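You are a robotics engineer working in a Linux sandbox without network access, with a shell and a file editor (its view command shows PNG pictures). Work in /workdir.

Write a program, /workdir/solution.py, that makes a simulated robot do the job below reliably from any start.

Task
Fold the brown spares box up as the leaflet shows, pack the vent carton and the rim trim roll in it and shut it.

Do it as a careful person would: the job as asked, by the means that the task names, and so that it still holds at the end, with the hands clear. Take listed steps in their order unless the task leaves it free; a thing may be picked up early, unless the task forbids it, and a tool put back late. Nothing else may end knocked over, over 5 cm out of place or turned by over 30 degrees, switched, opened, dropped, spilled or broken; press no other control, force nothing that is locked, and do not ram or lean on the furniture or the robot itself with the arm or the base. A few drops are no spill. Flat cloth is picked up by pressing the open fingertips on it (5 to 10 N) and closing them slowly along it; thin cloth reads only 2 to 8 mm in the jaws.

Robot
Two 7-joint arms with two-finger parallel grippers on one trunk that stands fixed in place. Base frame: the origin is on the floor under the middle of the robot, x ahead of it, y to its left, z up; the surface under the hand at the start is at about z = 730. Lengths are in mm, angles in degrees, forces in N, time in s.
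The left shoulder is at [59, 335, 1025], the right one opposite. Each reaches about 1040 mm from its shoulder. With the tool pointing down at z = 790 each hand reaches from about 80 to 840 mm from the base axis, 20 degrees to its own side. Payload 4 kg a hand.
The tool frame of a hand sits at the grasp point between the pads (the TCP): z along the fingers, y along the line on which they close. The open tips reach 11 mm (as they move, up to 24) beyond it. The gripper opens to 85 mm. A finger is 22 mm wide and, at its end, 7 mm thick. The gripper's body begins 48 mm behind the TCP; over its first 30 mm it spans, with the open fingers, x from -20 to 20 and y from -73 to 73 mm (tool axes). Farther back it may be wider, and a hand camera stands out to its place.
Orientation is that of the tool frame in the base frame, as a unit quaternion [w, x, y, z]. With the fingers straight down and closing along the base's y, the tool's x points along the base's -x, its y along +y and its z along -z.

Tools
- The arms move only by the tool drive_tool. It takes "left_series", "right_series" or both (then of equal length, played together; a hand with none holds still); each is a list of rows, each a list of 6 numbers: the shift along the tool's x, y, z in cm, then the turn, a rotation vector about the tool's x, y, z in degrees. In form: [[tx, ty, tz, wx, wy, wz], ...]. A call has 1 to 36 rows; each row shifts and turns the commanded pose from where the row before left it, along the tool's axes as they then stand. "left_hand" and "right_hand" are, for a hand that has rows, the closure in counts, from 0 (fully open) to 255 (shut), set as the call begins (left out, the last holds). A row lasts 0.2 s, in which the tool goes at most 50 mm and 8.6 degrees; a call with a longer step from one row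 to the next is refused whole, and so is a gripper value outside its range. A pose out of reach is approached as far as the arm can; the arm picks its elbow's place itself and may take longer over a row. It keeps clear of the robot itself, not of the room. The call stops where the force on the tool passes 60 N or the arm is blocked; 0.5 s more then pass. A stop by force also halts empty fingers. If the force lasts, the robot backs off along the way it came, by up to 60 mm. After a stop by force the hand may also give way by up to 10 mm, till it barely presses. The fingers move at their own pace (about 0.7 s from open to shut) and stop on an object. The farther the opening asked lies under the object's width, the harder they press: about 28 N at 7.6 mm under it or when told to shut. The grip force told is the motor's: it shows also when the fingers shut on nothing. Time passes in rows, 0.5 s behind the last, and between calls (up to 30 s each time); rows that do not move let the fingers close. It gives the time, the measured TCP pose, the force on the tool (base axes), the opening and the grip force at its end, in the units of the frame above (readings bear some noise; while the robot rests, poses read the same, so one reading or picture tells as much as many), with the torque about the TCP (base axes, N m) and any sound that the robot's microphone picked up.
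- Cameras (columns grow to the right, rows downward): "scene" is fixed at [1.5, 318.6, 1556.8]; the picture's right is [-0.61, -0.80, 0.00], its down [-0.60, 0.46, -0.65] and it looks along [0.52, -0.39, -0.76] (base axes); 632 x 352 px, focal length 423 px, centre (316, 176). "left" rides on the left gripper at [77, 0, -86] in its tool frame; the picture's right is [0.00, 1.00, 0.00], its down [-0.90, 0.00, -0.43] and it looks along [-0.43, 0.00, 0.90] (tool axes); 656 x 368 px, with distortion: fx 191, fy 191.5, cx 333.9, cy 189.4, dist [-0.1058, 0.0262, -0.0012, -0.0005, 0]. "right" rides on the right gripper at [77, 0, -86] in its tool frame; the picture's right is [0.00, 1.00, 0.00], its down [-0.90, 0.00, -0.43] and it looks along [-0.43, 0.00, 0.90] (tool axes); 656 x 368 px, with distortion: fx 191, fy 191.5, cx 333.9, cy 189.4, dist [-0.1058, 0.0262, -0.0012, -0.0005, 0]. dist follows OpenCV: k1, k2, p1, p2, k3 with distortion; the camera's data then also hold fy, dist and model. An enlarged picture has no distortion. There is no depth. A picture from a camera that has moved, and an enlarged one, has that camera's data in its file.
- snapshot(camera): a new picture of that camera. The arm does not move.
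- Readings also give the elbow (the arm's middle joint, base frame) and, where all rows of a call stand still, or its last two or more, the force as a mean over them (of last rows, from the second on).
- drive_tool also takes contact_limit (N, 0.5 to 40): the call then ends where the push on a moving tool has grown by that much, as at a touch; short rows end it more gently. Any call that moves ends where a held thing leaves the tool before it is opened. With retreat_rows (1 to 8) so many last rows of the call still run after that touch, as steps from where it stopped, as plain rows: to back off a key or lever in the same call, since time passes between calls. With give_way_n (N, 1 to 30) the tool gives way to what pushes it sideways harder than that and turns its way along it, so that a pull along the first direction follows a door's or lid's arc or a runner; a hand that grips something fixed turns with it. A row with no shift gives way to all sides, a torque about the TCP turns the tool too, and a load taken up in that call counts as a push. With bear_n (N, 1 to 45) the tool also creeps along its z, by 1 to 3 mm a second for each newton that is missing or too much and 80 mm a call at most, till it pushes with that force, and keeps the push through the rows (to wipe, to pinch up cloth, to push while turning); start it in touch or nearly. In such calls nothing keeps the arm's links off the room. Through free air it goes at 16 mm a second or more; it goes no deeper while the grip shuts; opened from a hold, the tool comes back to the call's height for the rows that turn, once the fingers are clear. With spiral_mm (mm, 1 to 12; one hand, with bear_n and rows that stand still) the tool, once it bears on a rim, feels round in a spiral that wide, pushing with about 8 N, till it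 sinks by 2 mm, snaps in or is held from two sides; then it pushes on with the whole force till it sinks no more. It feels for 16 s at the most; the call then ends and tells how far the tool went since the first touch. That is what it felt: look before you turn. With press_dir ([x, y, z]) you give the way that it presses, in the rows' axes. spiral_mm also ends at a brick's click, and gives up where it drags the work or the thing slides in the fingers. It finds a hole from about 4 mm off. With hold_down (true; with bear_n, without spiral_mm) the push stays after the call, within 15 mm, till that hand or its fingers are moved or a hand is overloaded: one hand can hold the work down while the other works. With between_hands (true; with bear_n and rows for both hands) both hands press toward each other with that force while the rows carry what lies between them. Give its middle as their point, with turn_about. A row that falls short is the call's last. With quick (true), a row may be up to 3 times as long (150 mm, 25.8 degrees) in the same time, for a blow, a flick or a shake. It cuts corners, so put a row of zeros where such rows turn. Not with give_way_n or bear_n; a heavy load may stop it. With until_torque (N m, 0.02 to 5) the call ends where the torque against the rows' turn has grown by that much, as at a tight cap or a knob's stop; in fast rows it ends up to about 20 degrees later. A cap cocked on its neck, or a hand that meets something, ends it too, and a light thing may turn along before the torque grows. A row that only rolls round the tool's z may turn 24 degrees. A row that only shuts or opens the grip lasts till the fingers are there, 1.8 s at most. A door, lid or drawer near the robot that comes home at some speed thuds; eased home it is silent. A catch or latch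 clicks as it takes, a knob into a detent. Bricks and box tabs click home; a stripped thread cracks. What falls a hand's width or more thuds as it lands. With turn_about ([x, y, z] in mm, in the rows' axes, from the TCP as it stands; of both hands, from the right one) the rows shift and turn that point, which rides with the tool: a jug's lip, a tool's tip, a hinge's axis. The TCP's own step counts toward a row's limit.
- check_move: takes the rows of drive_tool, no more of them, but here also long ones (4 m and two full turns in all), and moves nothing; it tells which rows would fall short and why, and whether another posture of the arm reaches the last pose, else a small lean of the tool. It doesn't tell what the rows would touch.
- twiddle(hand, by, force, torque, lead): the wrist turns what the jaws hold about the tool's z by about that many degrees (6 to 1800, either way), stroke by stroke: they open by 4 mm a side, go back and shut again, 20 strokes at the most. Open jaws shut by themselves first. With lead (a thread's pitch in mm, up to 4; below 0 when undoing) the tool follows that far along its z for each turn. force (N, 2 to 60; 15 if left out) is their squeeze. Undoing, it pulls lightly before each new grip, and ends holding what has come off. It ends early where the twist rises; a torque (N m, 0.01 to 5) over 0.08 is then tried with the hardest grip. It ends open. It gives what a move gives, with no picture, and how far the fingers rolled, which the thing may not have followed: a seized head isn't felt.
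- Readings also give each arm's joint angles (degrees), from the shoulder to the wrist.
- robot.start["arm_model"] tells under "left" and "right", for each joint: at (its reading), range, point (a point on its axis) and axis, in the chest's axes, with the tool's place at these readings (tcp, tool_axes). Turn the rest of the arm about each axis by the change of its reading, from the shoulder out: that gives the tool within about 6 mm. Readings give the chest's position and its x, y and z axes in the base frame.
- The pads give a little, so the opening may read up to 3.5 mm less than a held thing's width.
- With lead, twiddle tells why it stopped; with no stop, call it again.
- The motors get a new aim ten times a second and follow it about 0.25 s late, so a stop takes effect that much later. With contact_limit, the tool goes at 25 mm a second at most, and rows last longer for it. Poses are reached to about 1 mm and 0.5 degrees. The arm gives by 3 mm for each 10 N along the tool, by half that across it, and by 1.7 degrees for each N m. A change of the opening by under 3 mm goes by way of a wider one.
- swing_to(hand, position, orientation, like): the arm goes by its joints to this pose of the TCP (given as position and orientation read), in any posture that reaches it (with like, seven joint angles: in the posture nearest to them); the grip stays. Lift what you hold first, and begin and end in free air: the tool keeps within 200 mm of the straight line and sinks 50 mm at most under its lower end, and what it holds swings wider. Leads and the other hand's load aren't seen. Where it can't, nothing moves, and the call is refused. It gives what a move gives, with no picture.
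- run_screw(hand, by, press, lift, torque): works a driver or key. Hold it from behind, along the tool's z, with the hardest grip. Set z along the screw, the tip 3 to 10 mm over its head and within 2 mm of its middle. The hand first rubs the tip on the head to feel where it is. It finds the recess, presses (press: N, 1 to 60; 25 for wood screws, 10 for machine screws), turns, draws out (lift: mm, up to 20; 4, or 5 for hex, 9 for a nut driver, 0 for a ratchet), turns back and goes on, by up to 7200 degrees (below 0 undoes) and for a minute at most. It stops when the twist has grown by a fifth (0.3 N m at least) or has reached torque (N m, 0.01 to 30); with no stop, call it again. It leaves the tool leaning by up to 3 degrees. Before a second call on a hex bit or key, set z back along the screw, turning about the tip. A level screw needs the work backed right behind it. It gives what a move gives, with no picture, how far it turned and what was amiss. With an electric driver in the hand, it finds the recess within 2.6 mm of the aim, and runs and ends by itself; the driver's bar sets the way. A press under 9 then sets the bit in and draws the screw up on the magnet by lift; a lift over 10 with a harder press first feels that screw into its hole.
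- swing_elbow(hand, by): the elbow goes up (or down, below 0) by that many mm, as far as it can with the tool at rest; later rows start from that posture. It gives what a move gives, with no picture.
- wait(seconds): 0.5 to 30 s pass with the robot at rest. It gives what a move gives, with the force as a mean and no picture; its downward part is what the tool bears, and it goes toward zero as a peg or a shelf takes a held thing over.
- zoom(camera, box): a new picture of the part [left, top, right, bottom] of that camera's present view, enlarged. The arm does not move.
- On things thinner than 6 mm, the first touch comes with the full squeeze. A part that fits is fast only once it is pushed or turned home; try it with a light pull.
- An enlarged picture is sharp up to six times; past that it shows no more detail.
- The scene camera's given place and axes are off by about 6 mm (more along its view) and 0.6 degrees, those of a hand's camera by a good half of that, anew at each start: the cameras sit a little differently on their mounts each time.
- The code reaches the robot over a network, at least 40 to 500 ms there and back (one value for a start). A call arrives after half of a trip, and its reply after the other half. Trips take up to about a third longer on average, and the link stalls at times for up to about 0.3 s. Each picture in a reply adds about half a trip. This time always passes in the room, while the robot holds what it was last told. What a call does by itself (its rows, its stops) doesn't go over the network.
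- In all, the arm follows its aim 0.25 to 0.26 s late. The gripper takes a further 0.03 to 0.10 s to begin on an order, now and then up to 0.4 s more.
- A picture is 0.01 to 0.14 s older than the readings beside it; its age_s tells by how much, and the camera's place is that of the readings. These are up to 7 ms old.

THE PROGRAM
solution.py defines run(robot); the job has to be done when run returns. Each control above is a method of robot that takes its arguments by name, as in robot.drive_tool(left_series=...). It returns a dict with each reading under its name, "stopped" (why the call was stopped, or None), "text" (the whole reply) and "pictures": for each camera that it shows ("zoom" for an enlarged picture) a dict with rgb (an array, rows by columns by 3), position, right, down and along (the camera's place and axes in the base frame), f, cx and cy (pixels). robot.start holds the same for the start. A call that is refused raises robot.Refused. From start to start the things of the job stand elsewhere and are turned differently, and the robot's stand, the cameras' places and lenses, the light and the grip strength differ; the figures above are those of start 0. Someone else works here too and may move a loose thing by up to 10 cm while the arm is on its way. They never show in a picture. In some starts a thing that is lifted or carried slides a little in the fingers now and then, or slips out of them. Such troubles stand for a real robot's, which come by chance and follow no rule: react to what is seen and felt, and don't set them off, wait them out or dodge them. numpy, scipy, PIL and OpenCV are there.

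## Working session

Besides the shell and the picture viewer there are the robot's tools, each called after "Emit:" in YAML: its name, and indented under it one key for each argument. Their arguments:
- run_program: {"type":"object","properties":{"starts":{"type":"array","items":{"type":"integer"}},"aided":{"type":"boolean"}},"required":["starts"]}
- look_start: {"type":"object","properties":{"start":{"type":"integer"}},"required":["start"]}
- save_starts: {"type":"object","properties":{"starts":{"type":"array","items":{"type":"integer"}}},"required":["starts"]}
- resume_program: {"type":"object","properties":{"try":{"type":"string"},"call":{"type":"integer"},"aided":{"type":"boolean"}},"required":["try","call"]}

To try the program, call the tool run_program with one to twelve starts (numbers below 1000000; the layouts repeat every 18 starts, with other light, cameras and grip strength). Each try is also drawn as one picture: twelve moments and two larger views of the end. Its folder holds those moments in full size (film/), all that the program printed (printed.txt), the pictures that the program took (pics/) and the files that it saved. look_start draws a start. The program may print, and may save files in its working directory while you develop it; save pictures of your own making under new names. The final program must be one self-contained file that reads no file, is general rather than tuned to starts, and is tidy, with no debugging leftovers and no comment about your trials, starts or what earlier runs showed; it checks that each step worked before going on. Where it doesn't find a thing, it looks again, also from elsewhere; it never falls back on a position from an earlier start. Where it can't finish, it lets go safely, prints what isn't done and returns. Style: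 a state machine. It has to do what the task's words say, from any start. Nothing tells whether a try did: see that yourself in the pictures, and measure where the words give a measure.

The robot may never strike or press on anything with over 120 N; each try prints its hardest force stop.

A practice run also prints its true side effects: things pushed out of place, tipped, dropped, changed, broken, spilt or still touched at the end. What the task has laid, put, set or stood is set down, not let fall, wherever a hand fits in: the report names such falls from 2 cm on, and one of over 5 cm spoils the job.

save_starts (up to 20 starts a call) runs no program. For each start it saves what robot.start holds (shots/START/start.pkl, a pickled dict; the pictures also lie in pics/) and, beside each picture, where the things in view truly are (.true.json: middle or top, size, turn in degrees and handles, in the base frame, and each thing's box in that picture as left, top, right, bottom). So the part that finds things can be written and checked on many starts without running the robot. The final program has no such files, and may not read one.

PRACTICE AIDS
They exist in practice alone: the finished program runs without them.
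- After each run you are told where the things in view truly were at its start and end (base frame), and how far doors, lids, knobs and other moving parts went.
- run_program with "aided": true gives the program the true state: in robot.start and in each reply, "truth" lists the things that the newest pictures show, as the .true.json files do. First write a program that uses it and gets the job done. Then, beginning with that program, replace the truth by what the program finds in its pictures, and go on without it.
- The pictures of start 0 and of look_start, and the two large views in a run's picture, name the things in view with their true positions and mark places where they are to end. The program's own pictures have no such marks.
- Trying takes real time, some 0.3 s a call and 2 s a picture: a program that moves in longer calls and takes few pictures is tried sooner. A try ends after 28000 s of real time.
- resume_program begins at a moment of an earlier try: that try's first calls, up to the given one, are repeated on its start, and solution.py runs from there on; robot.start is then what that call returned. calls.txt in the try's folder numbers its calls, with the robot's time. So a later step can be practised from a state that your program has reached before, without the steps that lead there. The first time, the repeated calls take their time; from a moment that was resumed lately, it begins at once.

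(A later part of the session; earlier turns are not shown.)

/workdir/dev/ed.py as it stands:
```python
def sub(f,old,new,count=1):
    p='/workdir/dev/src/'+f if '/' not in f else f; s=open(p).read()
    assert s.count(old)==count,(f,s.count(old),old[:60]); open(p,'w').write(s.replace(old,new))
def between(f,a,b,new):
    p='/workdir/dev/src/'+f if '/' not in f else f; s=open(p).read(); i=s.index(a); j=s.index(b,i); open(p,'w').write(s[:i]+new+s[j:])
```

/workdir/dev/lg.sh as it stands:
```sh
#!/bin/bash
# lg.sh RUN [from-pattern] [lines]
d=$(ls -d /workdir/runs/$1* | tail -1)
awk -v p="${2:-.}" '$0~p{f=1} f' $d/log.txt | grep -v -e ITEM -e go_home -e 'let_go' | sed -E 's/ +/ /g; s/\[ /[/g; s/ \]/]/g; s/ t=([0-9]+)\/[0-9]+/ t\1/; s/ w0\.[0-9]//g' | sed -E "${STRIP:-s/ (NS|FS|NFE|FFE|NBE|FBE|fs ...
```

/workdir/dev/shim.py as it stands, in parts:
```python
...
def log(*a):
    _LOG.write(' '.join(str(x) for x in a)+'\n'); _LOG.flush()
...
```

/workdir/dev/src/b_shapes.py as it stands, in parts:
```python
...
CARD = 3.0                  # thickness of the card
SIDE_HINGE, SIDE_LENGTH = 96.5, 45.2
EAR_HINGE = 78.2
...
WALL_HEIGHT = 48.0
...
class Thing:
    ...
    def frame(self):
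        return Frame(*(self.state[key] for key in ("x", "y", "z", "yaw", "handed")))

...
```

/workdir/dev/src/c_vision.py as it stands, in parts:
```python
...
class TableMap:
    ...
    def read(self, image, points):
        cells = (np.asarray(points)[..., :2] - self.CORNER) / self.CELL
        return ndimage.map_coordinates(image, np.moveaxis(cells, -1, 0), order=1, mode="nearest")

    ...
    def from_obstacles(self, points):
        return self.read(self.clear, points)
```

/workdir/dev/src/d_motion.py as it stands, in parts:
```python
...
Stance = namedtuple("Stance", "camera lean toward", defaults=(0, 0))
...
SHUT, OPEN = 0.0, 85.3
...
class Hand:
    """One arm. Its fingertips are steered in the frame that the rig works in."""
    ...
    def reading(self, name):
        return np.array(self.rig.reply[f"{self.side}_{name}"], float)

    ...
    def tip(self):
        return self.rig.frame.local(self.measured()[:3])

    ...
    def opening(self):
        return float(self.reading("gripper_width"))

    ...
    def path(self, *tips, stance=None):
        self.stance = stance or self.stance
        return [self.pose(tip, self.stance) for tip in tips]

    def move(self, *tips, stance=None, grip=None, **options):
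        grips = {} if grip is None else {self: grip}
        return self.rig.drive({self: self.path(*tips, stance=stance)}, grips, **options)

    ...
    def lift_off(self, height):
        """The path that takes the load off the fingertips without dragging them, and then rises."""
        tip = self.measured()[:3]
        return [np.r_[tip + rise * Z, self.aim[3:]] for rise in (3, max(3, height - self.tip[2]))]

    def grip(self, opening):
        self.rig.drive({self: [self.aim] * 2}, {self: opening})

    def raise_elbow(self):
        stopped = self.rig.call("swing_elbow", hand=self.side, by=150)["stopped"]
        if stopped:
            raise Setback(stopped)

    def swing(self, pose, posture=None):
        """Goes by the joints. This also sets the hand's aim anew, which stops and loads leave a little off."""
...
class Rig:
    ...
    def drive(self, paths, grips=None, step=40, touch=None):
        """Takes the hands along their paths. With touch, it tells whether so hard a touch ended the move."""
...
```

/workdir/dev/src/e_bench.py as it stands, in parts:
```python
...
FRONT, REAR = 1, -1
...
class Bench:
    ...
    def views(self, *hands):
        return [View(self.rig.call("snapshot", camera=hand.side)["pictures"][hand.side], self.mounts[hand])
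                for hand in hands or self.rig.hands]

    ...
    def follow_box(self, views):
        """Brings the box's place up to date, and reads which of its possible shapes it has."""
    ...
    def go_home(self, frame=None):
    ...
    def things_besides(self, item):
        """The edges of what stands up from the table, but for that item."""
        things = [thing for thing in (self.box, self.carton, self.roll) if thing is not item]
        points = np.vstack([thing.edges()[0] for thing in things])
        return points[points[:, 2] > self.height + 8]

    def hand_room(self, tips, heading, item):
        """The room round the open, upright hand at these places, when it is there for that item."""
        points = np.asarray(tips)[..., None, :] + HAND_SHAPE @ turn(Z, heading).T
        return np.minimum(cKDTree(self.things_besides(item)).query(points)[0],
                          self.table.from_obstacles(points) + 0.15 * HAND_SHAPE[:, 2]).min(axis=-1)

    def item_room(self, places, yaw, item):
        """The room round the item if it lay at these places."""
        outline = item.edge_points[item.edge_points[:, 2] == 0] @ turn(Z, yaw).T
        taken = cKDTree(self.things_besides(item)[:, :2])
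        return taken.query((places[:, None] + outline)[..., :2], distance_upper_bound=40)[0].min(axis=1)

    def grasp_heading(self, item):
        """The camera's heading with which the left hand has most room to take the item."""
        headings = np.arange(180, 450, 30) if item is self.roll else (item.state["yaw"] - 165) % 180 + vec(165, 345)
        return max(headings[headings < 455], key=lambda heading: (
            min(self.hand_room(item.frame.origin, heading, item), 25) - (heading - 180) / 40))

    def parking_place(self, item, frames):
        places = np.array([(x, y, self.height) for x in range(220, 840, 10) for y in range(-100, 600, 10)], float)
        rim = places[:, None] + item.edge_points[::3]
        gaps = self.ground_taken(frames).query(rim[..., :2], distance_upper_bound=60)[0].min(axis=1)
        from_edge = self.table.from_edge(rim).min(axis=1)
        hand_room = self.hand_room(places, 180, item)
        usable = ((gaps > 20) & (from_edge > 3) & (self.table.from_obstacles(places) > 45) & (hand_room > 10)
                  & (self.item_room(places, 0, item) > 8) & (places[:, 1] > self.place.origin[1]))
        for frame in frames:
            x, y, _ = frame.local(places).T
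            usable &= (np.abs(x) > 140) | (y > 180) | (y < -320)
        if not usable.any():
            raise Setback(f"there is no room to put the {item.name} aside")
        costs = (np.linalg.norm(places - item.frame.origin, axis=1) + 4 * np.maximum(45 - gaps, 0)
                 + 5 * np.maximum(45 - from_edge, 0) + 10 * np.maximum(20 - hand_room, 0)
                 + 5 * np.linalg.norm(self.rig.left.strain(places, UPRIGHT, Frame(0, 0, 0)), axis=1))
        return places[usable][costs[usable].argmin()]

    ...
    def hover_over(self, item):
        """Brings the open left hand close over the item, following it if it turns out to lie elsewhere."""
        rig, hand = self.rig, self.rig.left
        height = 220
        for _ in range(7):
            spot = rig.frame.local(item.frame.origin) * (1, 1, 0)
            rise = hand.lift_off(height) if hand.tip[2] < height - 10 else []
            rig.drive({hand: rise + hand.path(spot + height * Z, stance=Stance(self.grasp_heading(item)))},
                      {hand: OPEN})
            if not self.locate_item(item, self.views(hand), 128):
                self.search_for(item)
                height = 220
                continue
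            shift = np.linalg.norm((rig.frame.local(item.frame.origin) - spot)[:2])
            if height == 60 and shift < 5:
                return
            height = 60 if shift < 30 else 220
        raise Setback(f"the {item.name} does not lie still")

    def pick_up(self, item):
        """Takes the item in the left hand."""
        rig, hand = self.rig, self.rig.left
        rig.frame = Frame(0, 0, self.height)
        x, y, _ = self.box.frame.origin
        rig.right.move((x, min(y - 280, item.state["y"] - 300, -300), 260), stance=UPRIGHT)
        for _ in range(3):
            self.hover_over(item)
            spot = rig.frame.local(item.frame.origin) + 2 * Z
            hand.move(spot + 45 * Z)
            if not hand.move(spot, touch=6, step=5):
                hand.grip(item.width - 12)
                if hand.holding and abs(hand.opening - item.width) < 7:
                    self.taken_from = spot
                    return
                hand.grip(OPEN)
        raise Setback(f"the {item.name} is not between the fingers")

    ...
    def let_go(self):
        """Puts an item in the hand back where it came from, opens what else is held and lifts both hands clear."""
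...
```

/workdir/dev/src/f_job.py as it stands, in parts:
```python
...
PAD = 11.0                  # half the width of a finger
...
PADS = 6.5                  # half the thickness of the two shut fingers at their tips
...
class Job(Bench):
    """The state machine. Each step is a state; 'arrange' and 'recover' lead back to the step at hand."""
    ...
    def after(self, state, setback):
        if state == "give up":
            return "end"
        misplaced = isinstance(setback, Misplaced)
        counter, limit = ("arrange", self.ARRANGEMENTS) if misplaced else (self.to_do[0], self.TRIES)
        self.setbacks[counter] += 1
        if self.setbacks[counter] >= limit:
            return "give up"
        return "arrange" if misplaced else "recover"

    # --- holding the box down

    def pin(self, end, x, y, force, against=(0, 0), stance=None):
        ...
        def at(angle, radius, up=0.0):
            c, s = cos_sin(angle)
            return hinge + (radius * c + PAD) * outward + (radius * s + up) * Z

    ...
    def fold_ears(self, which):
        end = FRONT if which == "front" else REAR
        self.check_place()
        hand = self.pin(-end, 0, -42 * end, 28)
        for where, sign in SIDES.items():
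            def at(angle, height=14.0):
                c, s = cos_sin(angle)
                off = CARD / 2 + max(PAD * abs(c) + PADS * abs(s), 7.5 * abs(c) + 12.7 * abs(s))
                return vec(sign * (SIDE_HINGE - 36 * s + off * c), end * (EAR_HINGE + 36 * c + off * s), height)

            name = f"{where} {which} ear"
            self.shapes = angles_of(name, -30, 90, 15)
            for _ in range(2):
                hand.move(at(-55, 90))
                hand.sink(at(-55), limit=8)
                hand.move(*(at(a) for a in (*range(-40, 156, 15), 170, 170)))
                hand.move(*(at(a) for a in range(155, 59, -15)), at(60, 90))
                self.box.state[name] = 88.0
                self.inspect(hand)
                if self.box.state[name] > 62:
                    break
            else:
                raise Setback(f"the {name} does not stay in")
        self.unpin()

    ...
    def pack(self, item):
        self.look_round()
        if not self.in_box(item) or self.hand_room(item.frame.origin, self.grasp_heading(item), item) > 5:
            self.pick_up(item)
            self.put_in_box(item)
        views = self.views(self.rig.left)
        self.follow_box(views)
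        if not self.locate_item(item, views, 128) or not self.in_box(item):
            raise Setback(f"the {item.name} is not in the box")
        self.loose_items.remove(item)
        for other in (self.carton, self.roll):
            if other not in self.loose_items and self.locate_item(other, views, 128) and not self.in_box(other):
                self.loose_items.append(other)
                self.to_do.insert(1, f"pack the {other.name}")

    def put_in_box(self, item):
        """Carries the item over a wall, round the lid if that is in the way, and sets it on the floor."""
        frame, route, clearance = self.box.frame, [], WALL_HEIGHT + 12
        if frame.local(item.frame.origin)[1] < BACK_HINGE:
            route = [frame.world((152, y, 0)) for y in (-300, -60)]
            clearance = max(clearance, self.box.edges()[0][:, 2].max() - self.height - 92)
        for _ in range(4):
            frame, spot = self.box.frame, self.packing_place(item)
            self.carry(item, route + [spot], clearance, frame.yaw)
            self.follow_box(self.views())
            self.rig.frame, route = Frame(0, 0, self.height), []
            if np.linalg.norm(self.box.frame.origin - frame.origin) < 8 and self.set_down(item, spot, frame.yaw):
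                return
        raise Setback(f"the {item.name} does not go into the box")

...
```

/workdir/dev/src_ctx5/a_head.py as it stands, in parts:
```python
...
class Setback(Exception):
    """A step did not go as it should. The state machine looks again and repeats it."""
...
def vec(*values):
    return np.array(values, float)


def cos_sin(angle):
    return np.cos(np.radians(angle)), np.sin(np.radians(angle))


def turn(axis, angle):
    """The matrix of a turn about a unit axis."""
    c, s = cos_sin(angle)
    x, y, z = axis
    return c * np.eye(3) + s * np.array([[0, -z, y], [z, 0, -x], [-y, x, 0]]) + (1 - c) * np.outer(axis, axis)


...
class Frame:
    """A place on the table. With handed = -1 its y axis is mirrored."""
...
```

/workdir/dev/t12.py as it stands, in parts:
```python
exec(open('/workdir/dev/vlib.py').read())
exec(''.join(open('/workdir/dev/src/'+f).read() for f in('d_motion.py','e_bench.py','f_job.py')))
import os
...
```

```bash
cd /workdir; python3 - <<'E'
exec(open('/workdir/dev/ed.py').read())
# ears
sub('f_job.py','''            def at(angle, height=14.0):
                c, s = cos_sin(angle)
                off = CARD / 2 + max(PAD * abs(c) + PADS * abs(s), 7.5 * abs(c) + 12.7 * abs(s))
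                return vec(sign * (SIDE_HINGE - 36 * s + off * c), end * (EAR_HINGE + 36 * c + off * s), height)
''','''            def at(angle, height=None):
                # The finger rises as it goes, which keeps the ear's lower edge out of the slot in the floor.
                c, s = cos_sin(angle)
                off = CARD / 2 + max(PAD * abs(c) + PADS * abs(s), 7.5 * abs(c) + 12.7 * abs(s))
                return vec(sign * (SIDE_HINGE - 36 * s + off * c), end * (EAR_HINGE + 36 * c + off * s),
                           height or np.interp(angle, (20, 95), (12, 26)))
''')
sub('f_job.py','hand.move(*(at(a) for a in range(155, 59, -15)), at(60, 90))','hand.move(*(at(a, 26) for a in range(155, 59, -15)), at(60, 90))')
# drag
sub('e_bench.py','''        for _ in range(4):
            try:
                self.follow_box(self.views())
            except Setback:
                break
''','''        for leg in range(4):
            try:
                self.follow_box(self.views())
            except Setback:
                if leg:
                    break
''')
# jaw room
sub('e_bench.py','''    def grasp_heading(self, item):
        """The camera's heading with which the left hand has most room to take the item."""
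        headings = np.arange(180, 450, 30) if item is self.roll else (item.state["yaw"] - 165) % 180 + vec(165, 345)
        return max(headings[headings < 455], key=lambda heading: (
            min(self.hand_room(item.frame.origin, heading, item), 25) - (heading - 180) / 40))
''','''    def widest_opening(self, item, heading):
        """How far the jaws can be open round the item without meeting its neighbours."""
        x, y, _ = ((self.things_besides(item) - item.frame.origin) @ turn(Z, heading)).T
        return 2 * np.min(np.abs(y[np.abs(x) < 16]) - 12, initial=OPEN / 2)

    def plan_grasp(self, item):
        """The camera's heading with which the left hand has most room to take the item, and the jaws' opening."""
        headings = np.arange(180, 450, 30) if item is self.roll else (item.state["yaw"] - 165) % 180 + vec(165, 345)
        heading = max(headings[headings < 455], key=lambda heading: (
            min(self.hand_room(item.frame.origin, heading, item), 25) + self.widest_opening(item, heading)
            - (heading - 180) / 40))
        return heading, max(self.widest_opening(item, heading), item.width + 9)
''')
sub('e_bench.py','''            rig.drive({hand: rise + hand.path(spot + height * Z, stance=Stance(self.grasp_heading(item)))},
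                      {hand: OPEN})
''','''            heading, _ = self.plan_grasp(item)
            rig.drive({hand: rise + hand.path(spot + height * Z, stance=Stance(heading))}, {hand: OPEN})
''')
sub('e_bench.py','''            hand.move(spot + 45 * Z)
            if not hand.move(spot, touch=6, step=5):''','''            hand.move(spot + 45 * Z, grip=self.plan_grasp(item)[1], step=5)
            if not hand.move(spot, touch=6, step=5):''')
sub('e_bench.py','''                hand.grip(OPEN)
        raise Setback(f"the {item.name} is not between''','''                hand.grip(item.width + 9)
        raise Setback(f"the {item.name} is not between''')
sub('e_bench.py','''            rig.drive({hand: rise + hand.path(spot + height * Z, stance=Stance(heading))}, {hand: OPEN})
''','''            if hand.tip[2] < height - 10:
                rig.drive({hand: hand.lift_off(height)})
            hand.move(spot + height * Z, stance=Stance(heading), grip=OPEN)
''')
sub('e_bench.py','''            rise = hand.lift_off(height) if hand.tip[2] < height - 10 else []
''','')
sub('e_bench.py','''        hand_room = self.hand_room(places, 180, item)
        usable = ((gaps > 20) & (from_edge > 3) & (self.table.from_obstacles(places) > 45) & (hand_room > 10)
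                  & (self.item_room(places, 0, item) > 8) & (places[:, 1] > self.place.origin[1]))
''','''        hand_room, item_room = self.hand_room(places, 180, item), self.item_room(places, 0, item)
        usable = ((gaps > 20) & (from_edge > 3) & (self.table.from_obstacles(places) > 45) & (hand_room > 10)
                  & (item_room > 12) & (places[:, 1] > self.place.origin[1]))
''')
sub('e_bench.py','''+ 10 * np.maximum(20 - hand_room, 0)
''','''+ 10 * np.maximum(20 - hand_room, 0)
                 + 5 * np.maximum(35 - item_room, 0)
''')
sub('f_job.py','''self.hand_room(item.frame.origin, self.grasp_heading(item), item) > 5:''','''self.widest_opening(item, self.plan_grasp(item)[0]) > item.width + 6:''')
sub('f_job.py','''        if self.setbacks[counter] >= limit:
            return "give up"
''','''        if self.setbacks[counter] >= limit:
            return "give up"
        if state.startswith("pack") and len(self.loose_items) == 2:
            # One item may be in the way of the other, so they change turns.
            self.to_do[:2] = self.to_do[1::-1]
''')
E
cat > dev/x5.py <<'E'

def _exp(self):
    rig=self.rig
    def rep(tag,h): log(tag,h.side,'elbow',h.reading('elbow'),'J',h.reading('joint angles'))
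    for cam,(x,y,handed) in ((295,(430,-110,-1)),(310,(430,-110,-1)),(295,(450,-190,1)),(295,(490,-110,1)),(295,(390,83,1))):
        self.place=rig.frame=Frame(x,y,730,0,handed); self.hand=dict(zip((FRONT,REAR),rig.hands[::handed]))
        holder=self.hand[FRONT]; self.go_home(); rep(f'home {cam} {x} {y}',holder)
        top = vec(-18, 75, WALL_HEIGHT + 11)
        try:
            for share in (.5,1):
                holder.move(top+(0,40,170),stance=Stance(cam,84*share,90)); rep(' turned',holder)
                if handed<0: holder.raise_elbow(); rep(' up',holder)
            holder.move(top+40*Z); holder.move(top-15*Z,step=7); rep(' down',holder)
            holder.move(top+4*Z,top+(0,60,20),step=10); rep(' off',holder); holder.move(top+(0,100,140))
            self.go_home(); rep(' home',holder)
            holder.swing(holder.aim,Hand.POSTURE)
        except Setback as e: log(e); self.let_go()
    # the drag of layout 5, in the air and pressed
    self.place=rig.frame=Frame(0,0,730); self.hand=dict(zip((FRONT,REAR),rig.hands))
    raise SystemExit
Job.feel_table=_exp
E
python3 dev/mk.py add=dev/x5.py; W=200 dev/lg.sh 052_start23 'drag_box' 8
```

```text
1751 lines 88335 bytes
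 [85] t125 drag_box l [-0.7 0.8 90.4] e[-0.7 0.8 -2.6] F[0.3 0.4 -0.8] r [1.6 -243.4 93.7] e[1.6 1.6 0.7] F[0.4 0.2 0.2] 
 [86] t130 drag_box l [-0.3 -0.6 10.3] e[-0.3 -0.6 -1.7] F[-0.3 -0.3 -0.4] r [-0.7 -244.5 11.9] e[-0.7 0.5 -0.1] F[-0.3 0.3 -0.4] 
 [87] t131 drag_box l [-0.3 0.9 3.1] e[0.6 -1.6 8.] F[0.8 2.5 12.6] r [-1.4 -244.5 3.] e[0.2 -0.1 5.] F[-1.7 0.1 9.4] 
 [89] t131 LOOK q=0.94 est (421.9,-214.1,729.6) 14.5 | box [422.0, -215.0, 731.0] -165.0 0 
 TEXT stopped in row 26 (right hand): the force on the tool passed its limit at 60 N (the readings are from after the stop); the commanded pose is now the measured one
 [90] t137 drag_box l [11.7 176.4 3.2] e[0. 0. 0.] F[0.6 1. 2.3] r [-30.7 -65.3 3.4] e[0. 0. 0.] F[-0.7 0.6 0.9] FWg=1 FL=1
!! SETBACK [90] t137 Setback stopped in row 26 (right hand): the force on the tool passed its limit at 60 N (the readings are from after the stop); the commanded pose is now the measured one
== [90] t137 recover | FWg=1 FL=1 box [394.0, -94.0, 732.0] -171.0 0 | est (421.9,-214.1,729.6) 14.5 
```

Emit:
run_program:
  starts: [27]
  aided: true

```text
start 27: the program ran to its end; ended at 143 s after 73 calls; force stops 0; side effects: none; picture: runs/057_start27/film.png
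truly, at the start (base frame, mm): brown spares box middle [417.0, -218.0, 731.0], turned 0.0 degrees; vent carton middle [295.0, 208.0, 744.0], turned -58.0 degrees; brown spares box inside top [417.0, -216.0, 733.0], turned 0.0 degrees; rim trim roll middle [468.0, 262.0, 740.0], turned 7.0 degrees; brown spares box right side middle [536.0, -217.0, 731.0], turned to 0.0 degrees (shut 90.0, open 0.0); brown spares box lid flap middle [415.0, 80.0, 731.0], turned to 0.0 degrees (shut 90.0, open 0.0); brown spares box right back ear middle [535.0, -114.0, 731.0], turned to 0.0 degrees (shut 90.0, open 0.0); brown spares box right front ear middle [536.0, -324.0, 731.0], turned to -0.0 degrees (shut 90.0, open 0.0); brown spares box back wall middle [416.0, -114.0, 731.0], turned to -0.0 degrees (shut 90.0, open 0.0); brown spares box front wall middle [417.0, -322.0, 731.0], turned to -0.0 degrees (shut 90.0, open 0.0); brown spares box right lid wing middle [525.0, -11.0, 731.0], turned to 0.0 degrees (shut 90.0, open 0.0); brown spares box wall top middle [418.0, -348.0, 731.0], turned to -0.0 degrees (shut 90.0, open 0.0); brown spares box lid middle [416.0, -15.0, 731.0], turned to 0.0 degrees (shut 90.0, open 0.0); brown spares box inner wall middle [418.0, -374.0, 731.0], turned to 0.0 degrees (shut 90.0, open 0.0); brown spares box left side middle [298.0, -219.0, 731.0], turned to 0.0 degrees (shut 90.0, open 0.0); spares box leaflet middle [750.0, -55.0, 863.0], turned -96.0 degrees
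truly, at the end (base frame, mm): brown spares box middle [417.0, -218.0, 732.0], turned 0.0 degrees; vent carton middle [295.0, 208.0, 744.0], turned -58.0 degrees; brown spares box inside top [417.0, -216.0, 733.0], turned 0.0 degrees; rim trim roll middle [468.0, 262.0, 740.0], turned 7.0 degrees; brown spares box back wall middle [416.0, -114.0, 732.0], turned to -0.0 degrees (shut 90.0, open 0.0); brown spares box lid middle [416.0, -15.0, 732.0], turned to 0.0 degrees (shut 90.0, open 0.0); brown spares box left back ear middle [297.0, -115.0, 732.0], turned to -0.0 degrees (shut 90.0, open 0.0); brown spares box left lid wing middle [306.0, -12.0, 732.0], turned to 0.0 degrees (shut 90.0, open 0.0); brown spares box right back ear middle [535.0, -114.0, 732.0], turned to 0.0 degrees (shut 90.0, open 0.0); brown spares box lid flap middle [415.0, 80.0, 732.0], turned to -0.0 degrees (shut 90.0, open 0.0); brown spares box right lid wing middle [525.0, -11.0, 732.0], turned to 0.0 degrees (shut 90.0, open 0.0); brown spares box left side middle [298.0, -219.0, 732.0], turned to 0.0 degrees (shut 90.0, open 0.0); brown spares box right side middle [536.0, -217.0, 732.0], turned to 0.0 degrees (shut 90.0, open 0.0); brown spares box front wall middle [417.0, -322.0, 732.0], turned to 0.0 degrees (shut 90.0, open 0.0); brown spares box wall top middle [417.0, -348.0, 732.0], turned to -0.0 degrees (shut 90.0, open 0.0); brown spares box left front ear middle [298.0, -325.0, 732.0], turned to 0.0 degrees (shut 90.0, open 0.0)
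truly, parts that move: brown spares box right side turns from 90 (shut) to 0 (open) degrees: 0 at the start, 0 to 0 on the way, 0 at the end; brown spares box lid flap turns from 90 (shut) to 0 (open) degrees: 0 at the start, 0 to 0 on the way, -0 at the end; brown spares box right back ear turns from 90 (shut) to 0 (open) degrees: 0 at the start, 0 to 0 on the way, 0 at the end; brown spares box right front ear turns from 90 (shut) to 0 (open) degrees: -0 at the start, -0 to -0 on the way, 0 at the end; brown spares box back wall turns from 90 (shut) to 0 (open) degrees: -0 at the start, -0 to -0 on the way, -0 at the end; brown spares box front wall turns from 90 (shut) to 0 (open) degrees: -0 at the start, -0 to -0 on the way, 0 at the end; brown spares box right lid wing turns from 90 (shut) to 0 (open) degrees: 0 at the start, 0 to 0 on the way, 0 at the end; brown spares box wall top turns from 90 (shut) to 0 (open) degrees: -0 at the start, -0 to -0 on the way, -0 at the end
```

```bash
cd /workdir; sed -E 's/ +/ /g' runs/057_start27/log.txt | grep -v -e '^ \[' -e ITEM -e ELBOW -e 'row 1$' | cut -c1-160
```

```text
== [0] t=0/0 find the things | box [417.0, -218.0, 731.0] 0.0 0 | est (0.0,0.0,730.0) 0.0 
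 PLACE [ 440. -140. 730.] -1
== [5] t=5/9 feel the table | box [417.0, -218.0, 731.0] 0.0 0 | est (415.4,-218.5,730.0) 0.1 
home 295 430 -110 right elbow [ 219.1 -421.9 1404.3] J [-27.8 26.8 -59. 98.2 24.5 69.1 142.5]
 turned right elbow [ 168.5 -482.9 1403.4] J [-52.3 26.7 -45.7 112.6 -27. 58.1 90. ]
 up right elbow [ 179.1 -418.3 1419.4] J [-34.7 21.2 -20.7 113. -37.2 64.4 101.3]
 turned right elbow [ 273.4 -588.5 1275.3] J [-49.5 54. -24.3 111.5 -48.6 79.2 129.6]
 up right elbow [ 314.4 -530.6 1294.1] J [-37.7 50.7 -7. 112. -54.7 89.4 137.5]
 down right elbow [ 399.9 -556.3 1121.7] J [-33.3 76.6 -6.8 105.7 -58. 76.8 153.4]
 off right elbow [ 371.5 -582.7 1156.1] J [-38. 71.7 -3.7 102.9 -52.4 84.3 148.5]
 home right elbow [ 181.5 -339.5 1424.8] J [ -1.1 17.4 -18.3 98.8 6.1 65. 160.9]
home 310 430 -110 right elbow [ 238.7 -455.7 1386.3] J [-32.2 31.9 -69.2 97.8 31. 72.6 136.1]
 turned right elbow [ 163.2 -502.2 1396.4] J [-56.4 29.4 -52.6 111.8 -22.6 57. 70.2]
 up right elbow [ 183. -413.4 1419.8] J [-32.4 20.9 -17.8 112.6 -37.8 65.8 86.9]
 turned right elbow [ 279.4 -580.1 1281. ] J [-47.4 53. -21.3 111.4 -49.9 81. 115.9]
 up right elbow [ 297. -554.9 1285.8] J [-42.8 51.6 -14.4 111.6 -52.4 85.1 119.1]
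 down right elbow [ 381.9 -586.6 1113.9] J [-37.8 77.9 -13.1 105. -54.1 71.9 134.5]
 off right elbow [ 353.4 -605.7 1153.3] J [-42.3 72.4 -10. 102.6 -48.8 79.9 129.7]
 home right elbow [ 190. -357.1 1423. ] J [ -8.8 18.7 -28.8 98.5 10. 65.4 157. ]
home 295 450 -190 left elbow [ 337.6 223.9 1321.1] J [ 22.2 45.8 -48.7 62.7 32.8 84.2 115.6]
 turned left elbow [ 288.8 369.5 1376. ] J [ -7.9 34. -50.5 104.4 -18.9 29.4 48. ]
 turned left elbow [ 407.6 568.8 1024.3] J [-33.1 90.6 -81.3 118.2 -12.1 4.7 82. ]
 down left elbow [394.4 527.2 859. ] J [-29. 114.3 -71.5 106. 2. 7.2 92.6]
 off left elbow [373.3 579.3 899.3] J [-37.3 108. -69.3 111.3 -3.5 11.4 94.6]
 home left elbow [ 345.2 226.9 1318.2] J [ 21.2 46.7 -51.6 62.6 34.9 85.2 114.4]
home 295 490 -110 left elbow [ 365. 297.5 1316.3] J [ 8. 47.1 -59.5 67.4 39.2 85.4 119. ]
 turned left elbow [ 292.6 438.9 1356.6] J [-23.1 38.7 -58.2 102.2 -9.8 36.8 48.9]
 turned left elbow [ 358.2 624.8 1041.8] J [-43.2 88.2 -79.1 112.1 -9.7 21.2 80.3]
 down left elbow [367.2 584.1 889. ] J [-38.3 110.1 -69. 101.8 1.3 20.9 92.1]
 off left elbow [336.8 632.3 925.6] J [-45.9 104.3 -68.6 104.9 0.6 26.7 89.4]
 home left elbow [ 374. 301.3 1310. ] J [ 7.2 48.2 -62.1 67.3 41.1 86.4 118.1]
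home 295 390 83 left elbow [ 227.8 449.9 1391.5] J [-32.8 30. -75.3 103.3 30.8 71. 128.9]
 turned left elbow [ 138.4 517.4 1392.7] J [-64.9 29.6 -66.6 119.8 -19.7 50.1 79.1]
 turned left elbow [ 171.5 713.1 1149.6] J [-72.4 73.3 -63. 120. -22. 50.7 101.4]
 down left elbow [231.5 712.7 981.9] J [-64.7 96.2 -48. 112.6 -11.9 41. 114.4]
 off left elbow [ 196. 728.4 1035.2] J [-70.1 89.1 -48.5 110.5 -11.5 51.6 111.1]
 home left elbow [ 221. 445. 1394.4] J [-32.1 29.1 -73.5 103.1 29.6 70.6 129.9]
```

```bash
cd /workdir; ls; ls dev dev/src; wc -l dev/src/*
```

```text
dev
m1.png
m2.png
pics
runs
shots
solution.py
start0
tab.py
dev:
col.py
ed.py
err.py
exp1.py
fitc.py
geo.py
kin.py
lg.sh
lib0.py
lib1.py
lib2.py
m1.py
mk.py
mont.py
o12.png
o6.png
o9.png
ops.py
shim.py
sm.sh
src
src_ctx5
t1.py
t10.py
t11.py
t12.py
t13.py
t2.py
t3.py
t4.py
t5.py
t6.py
t7.py
t8.py
t9.py
top.py
top12.npy
top6.npy
top9.npy
vlib.py
x1.py
x2.py
x3.py
x4.py
x5.py

dev/src:
a_head.py
b_shapes.py
c_vision.py
d_motion.py
e_bench.py
f_job.py
   72 dev/src/a_head.py
  135 dev/src/b_shapes.py
  270 dev/src/c_vision.py
  238 dev/src/d_motion.py
  434 dev/src/e_bench.py
  492 dev/src/f_job.py
 1641 total
```

```bash
cd /workdir; cat dev/src/a_head.py dev/src/b_shapes.py
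```

```text
"""Folds the brown spares box, packs the vent carton and the rim trim roll in it and shuts it.

The job is a state machine (class Job). Lengths are in mm, angles in degrees, forces in N.

Work is described in the box frame: its origin is on the table under the middle of the box's
floor, x points away from the robot, y toward the box's front wall and z up. Where the lid lies
to the robot's left the frame is mirrored and the hands swap their parts.
"""
from collections import Counter, namedtuple
from contextlib import suppress
from functools import partial

import cv2
import numpy as np
from scipy import ndimage
from scipy.spatial import cKDTree
from scipy.spatial.transform import Rotation

X, Y, Z = np.eye(3)
TABLE_HEIGHT = 730.0        # roughly; it is measured by touch


class Setback(Exception):
    """A step did not go as it should. The state machine looks again and repeats it."""


class Misplaced(Setback):
    """The box or an item does not lie where the work needs it."""


class Slipped(Setback):
    """What was between the fingers has left them."""


def vec(*values):
    return np.array(values, float)


def cos_sin(angle):
    return np.cos(np.radians(angle)), np.sin(np.radians(angle))


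def turn(axis, angle):
    """The matrix of a turn about a unit axis."""
    c, s = cos_sin(angle)
    x, y, z = axis
    return c * np.eye(3) + s * np.array([[0, -z, y], [z, 0, -x], [-y, x, 0]]) + (1 - c) * np.outer(axis, axis)


def wrap(angle, low=-180.0):
    return (angle - low) % 360.0 + low


class Frame:
    """A place on the table. With handed = -1 its y axis is mirrored."""

    def __init__(self, x, y, z, yaw=0.0, handed=1):
        self.origin = vec(x, y, z)
        self.yaw = yaw
        self.handed = handed
        self.axes = turn(Z, yaw) * vec(1, handed, 1)

    def world(self, points):
        return self.origin + np.asarray(points, float) @ self.axes.T

    def local(self, points):
        return (np.asarray(points, float) - self.origin) @ self.axes

    def heading(self, angle):
        return self.yaw + self.handed * angle


# ---------------------------------------------------------------------------------------------
# The shapes of the things
# ---------------------------------------------------------------------------------------------

CARD = 3.0                  # thickness of the card
SIDE_HINGE, SIDE_LENGTH = 96.5, 45.2
EAR_HINGE = 78.2
FRONT_HINGE, FRONT_LENGTH = 81.7, 94.8
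BACK_HINGE, BACK_LENGTH = -81.6, 44.8
LID_HINGE, LID_LENGTH = -126.4, 153.2
WING_HINGE, WING_LENGTH = 92.0, 36.5
FLAP_HINGE, FLAP_LENGTH = -279.6, 36.9
WALL_HEIGHT = 48.0
CARTON_SIZE = (80.0, 48.0, 28.0)
ROLL_DIAMETER, ROLL_HEIGHT = 56.0, 20.0
SIDES = {"far": 1, "near": -1}

# A convex piece of a thing. One that hangs on a parent folds up about the line through `hinge`
# that lies square to `outward`, by the angle that bears its name.
Slab = namedtuple("Slab", "name outline thickness parent hinge outward", defaults=(None, None, None))


def oblong(x0, x1, y0, y1):
    return [(x0, y0), (x1, y0), (x1, y1), (x0, y1)]


def blank_slabs():
    """The panels of the box as they lie when it is flat."""
    def across(name, parent, half, y0, y1, taper=0.0):
        outline = [(-half, y0), (half, y0), (half - taper, y1), (taper - half, y1)]
        return Slab(name, outline, CARD, parent, (0, y0), np.sign(y1 - y0) * Y)

    slabs = [
        Slab("floor", oblong(-SIDE_HINGE, SIDE_HINGE, BACK_HINGE, FRONT_HINGE), CARD),
        across("front wall", "floor", 95.0, FRONT_HINGE, 126.7),
        across("wall top", "front wall", 94.0, 126.7, 133.4),
        across("inner wall", "wall top", 93.5, 133.4, FRONT_HINGE + FRONT_LENGTH, taper=3.0),
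        across("back wall", "floor", 95.0, BACK_HINGE, LID_HINGE),
        across("lid", "back wall", WING_HINGE, LID_HINGE, FLAP_HINGE),
        across("flap", "lid", 87.5, FLAP_HINGE, FLAP_HINGE - FLAP_LENGTH, taper=12.3)]
    for where, sign in SIDES.items():
        def piece(name, parent, hinge, outward, outline):
            slabs.append(Slab(name, np.array(outline) * (sign, 1), CARD, parent,
                              (sign * hinge[0], hinge[1]), outward * vec(sign, 1, 1)))

        side = f"{where} side"
        piece(side, "floor", (SIDE_HINGE, 0), X, oblong(SIDE_HINGE, SIDE_HINGE + SIDE_LENGTH, -EAR_HINGE, EAR_HINGE))
        piece(f"{where} front ear", side, (0, EAR_HINGE), Y,
              [(99.5, EAR_HINGE), (140, EAR_HINGE), (140, 118), (130.3, 136.5), (99.5, 136.5)])
        piece(f"{where} back ear", side, (0, -EAR_HINGE), -Y,
              [(99.5, -EAR_HINGE), (140, -EAR_HINGE), (140, -110), (130, -130), (99.5, -130)])
        piece(f"{where} wing", "lid", (WING_HINGE, 0), X,
              [(92, -131), (107, -140), (117.5, -153), (128.5, -173), (128.5, -258), (92, -273)])
        piece("inner wall", "wall top", (0, 133.4), Y, oblong(37, 69, 170, 179.5))
    return slabs


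def carton_slabs():
    length, width, height = CARTON_SIZE
    return [Slab("vent carton", oblong(-length / 2, length / 2, -width / 2, width / 2), height)]


def roll_slabs():
    return [Slab("rim trim roll", ROLL_DIAMETER / 2 * np.transpose(cos_sin(np.arange(0, 360, 15))), ROLL_HEIGHT)]


class Thing:
    """A body of slabs, with what is known of its place and its hinges."""

    def __init__(self, colour, slabs, spacing):
        self.colour = colour
        self.slabs = slabs
        self.name = slabs[0].name
        self.width = np.ptp(np.array(slabs[0].outline)[:, 1])
        self.state = dict(x=0.0, y=0.0, z=TABLE_HEIGHT, yaw=0.0, handed=1)
        self.state.update({slab.name: 0.0 for slab in slabs if slab.parent})
        self.corners, points, directions, owners = [], [], [], []
        for index, slab in enumerate(slabs):
            low = np.c_[slab.outline, np.zeros(len(slab.outline))]
            high = low + slab.thickness * Z
            self.corners.append(np.vstack([low, high]))
            for start, end in zip(np.vstack([low, high, low]),
                                  np.vstack([np.roll(low, 1, 0), np.roll(high, 1, 0), high])):
                length = np.linalg.norm(end - start)
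                count = round(length / spacing)
                points += [start + (end - start) * (i + 0.5) / count for i in range(count)]
                directions += [(end - start) / length] * count
                owners += [index] * count
        self.edge_points, self.edge_directions, self.owners = map(np.array, (points, directions, owners))

    @property
    def frame(self):
        return Frame(*(self.state[key] for key in ("x", "y", "z", "yaw", "handed")))

    def placements(self):
        """The turn and the shift that take each slab to where it is."""
        frame = self.frame
        placed = {}
        for slab in self.slabs:
            if slab.parent is None:
                placed[slab.name] = frame.axes, frame.origin
            elif slab.name not in placed:
                rotation, shift = placed[slab.parent]
                fold = turn(vec(slab.outward[1], -slab.outward[0], 0), self.state[slab.name])
                pivot = vec(*slab.hinge, CARD / 2)
                placed[slab.name] = rotation @ fold, shift + rotation @ (pivot - fold @ pivot)
        return [np.array(part) for part in zip(*(placed[slab.name] for slab in self.slabs))]

    def edges(self, which=slice(None)):
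        """Points on the slabs' edges, and the edges' directions there."""
        rotations, shifts = self.placements()
        rotations, shifts = rotations[self.owners[which]], shifts[self.owners[which]]
        return (np.einsum("nij,nj->ni", rotations, self.edge_points[which]) + shifts,
                np.einsum("nij,nj->ni", rotations, self.edge_directions[which]))

    def outline(self, eye, room):
        """The edge points on the outline as seen from the eye, with that much free background beside
        them: their indices, their places and the directions that lead away from the thing."""
        points, directions = self.edges()
        normals = np.cross(directions, points - eye)
        normals /= np.linalg.norm(normals, axis=1)[:, None] + 1e-9
        rays = points + np.multiply.outer([0.2, room, -0.2, -room], normals) - eye
        flat = rays[..., :2] / np.maximum(-rays[..., 2:], 1.0)
        covered = np.zeros(flat.shape[:2], bool)
        for corners, rotation, shift in zip(self.corners, *self.placements()):
            rays = corners @ rotation.T + shift - eye
            hull = cv2.convexHull((rays[:, :2] / np.maximum(-rays[:, 2:], 1.0)).astype(np.float32))[:, 0]
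            inward = (np.roll(hull, -1, 0) - hull) @ [[0, 1], [-1, 0]]
            covered |= np.all(flat @ inward.T >= np.sum(hull * inward, axis=1), axis=-1)
        ahead = ~covered[0] & ~covered[1] & covered[2] & covered[3]
        behind = covered[0] & covered[1] & ~covered[2] & ~covered[3]
        which = np.flatnonzero(ahead | behind)
        return which, points[which], normals[which] * np.where(ahead[which], 1, -1)[:, None]
```

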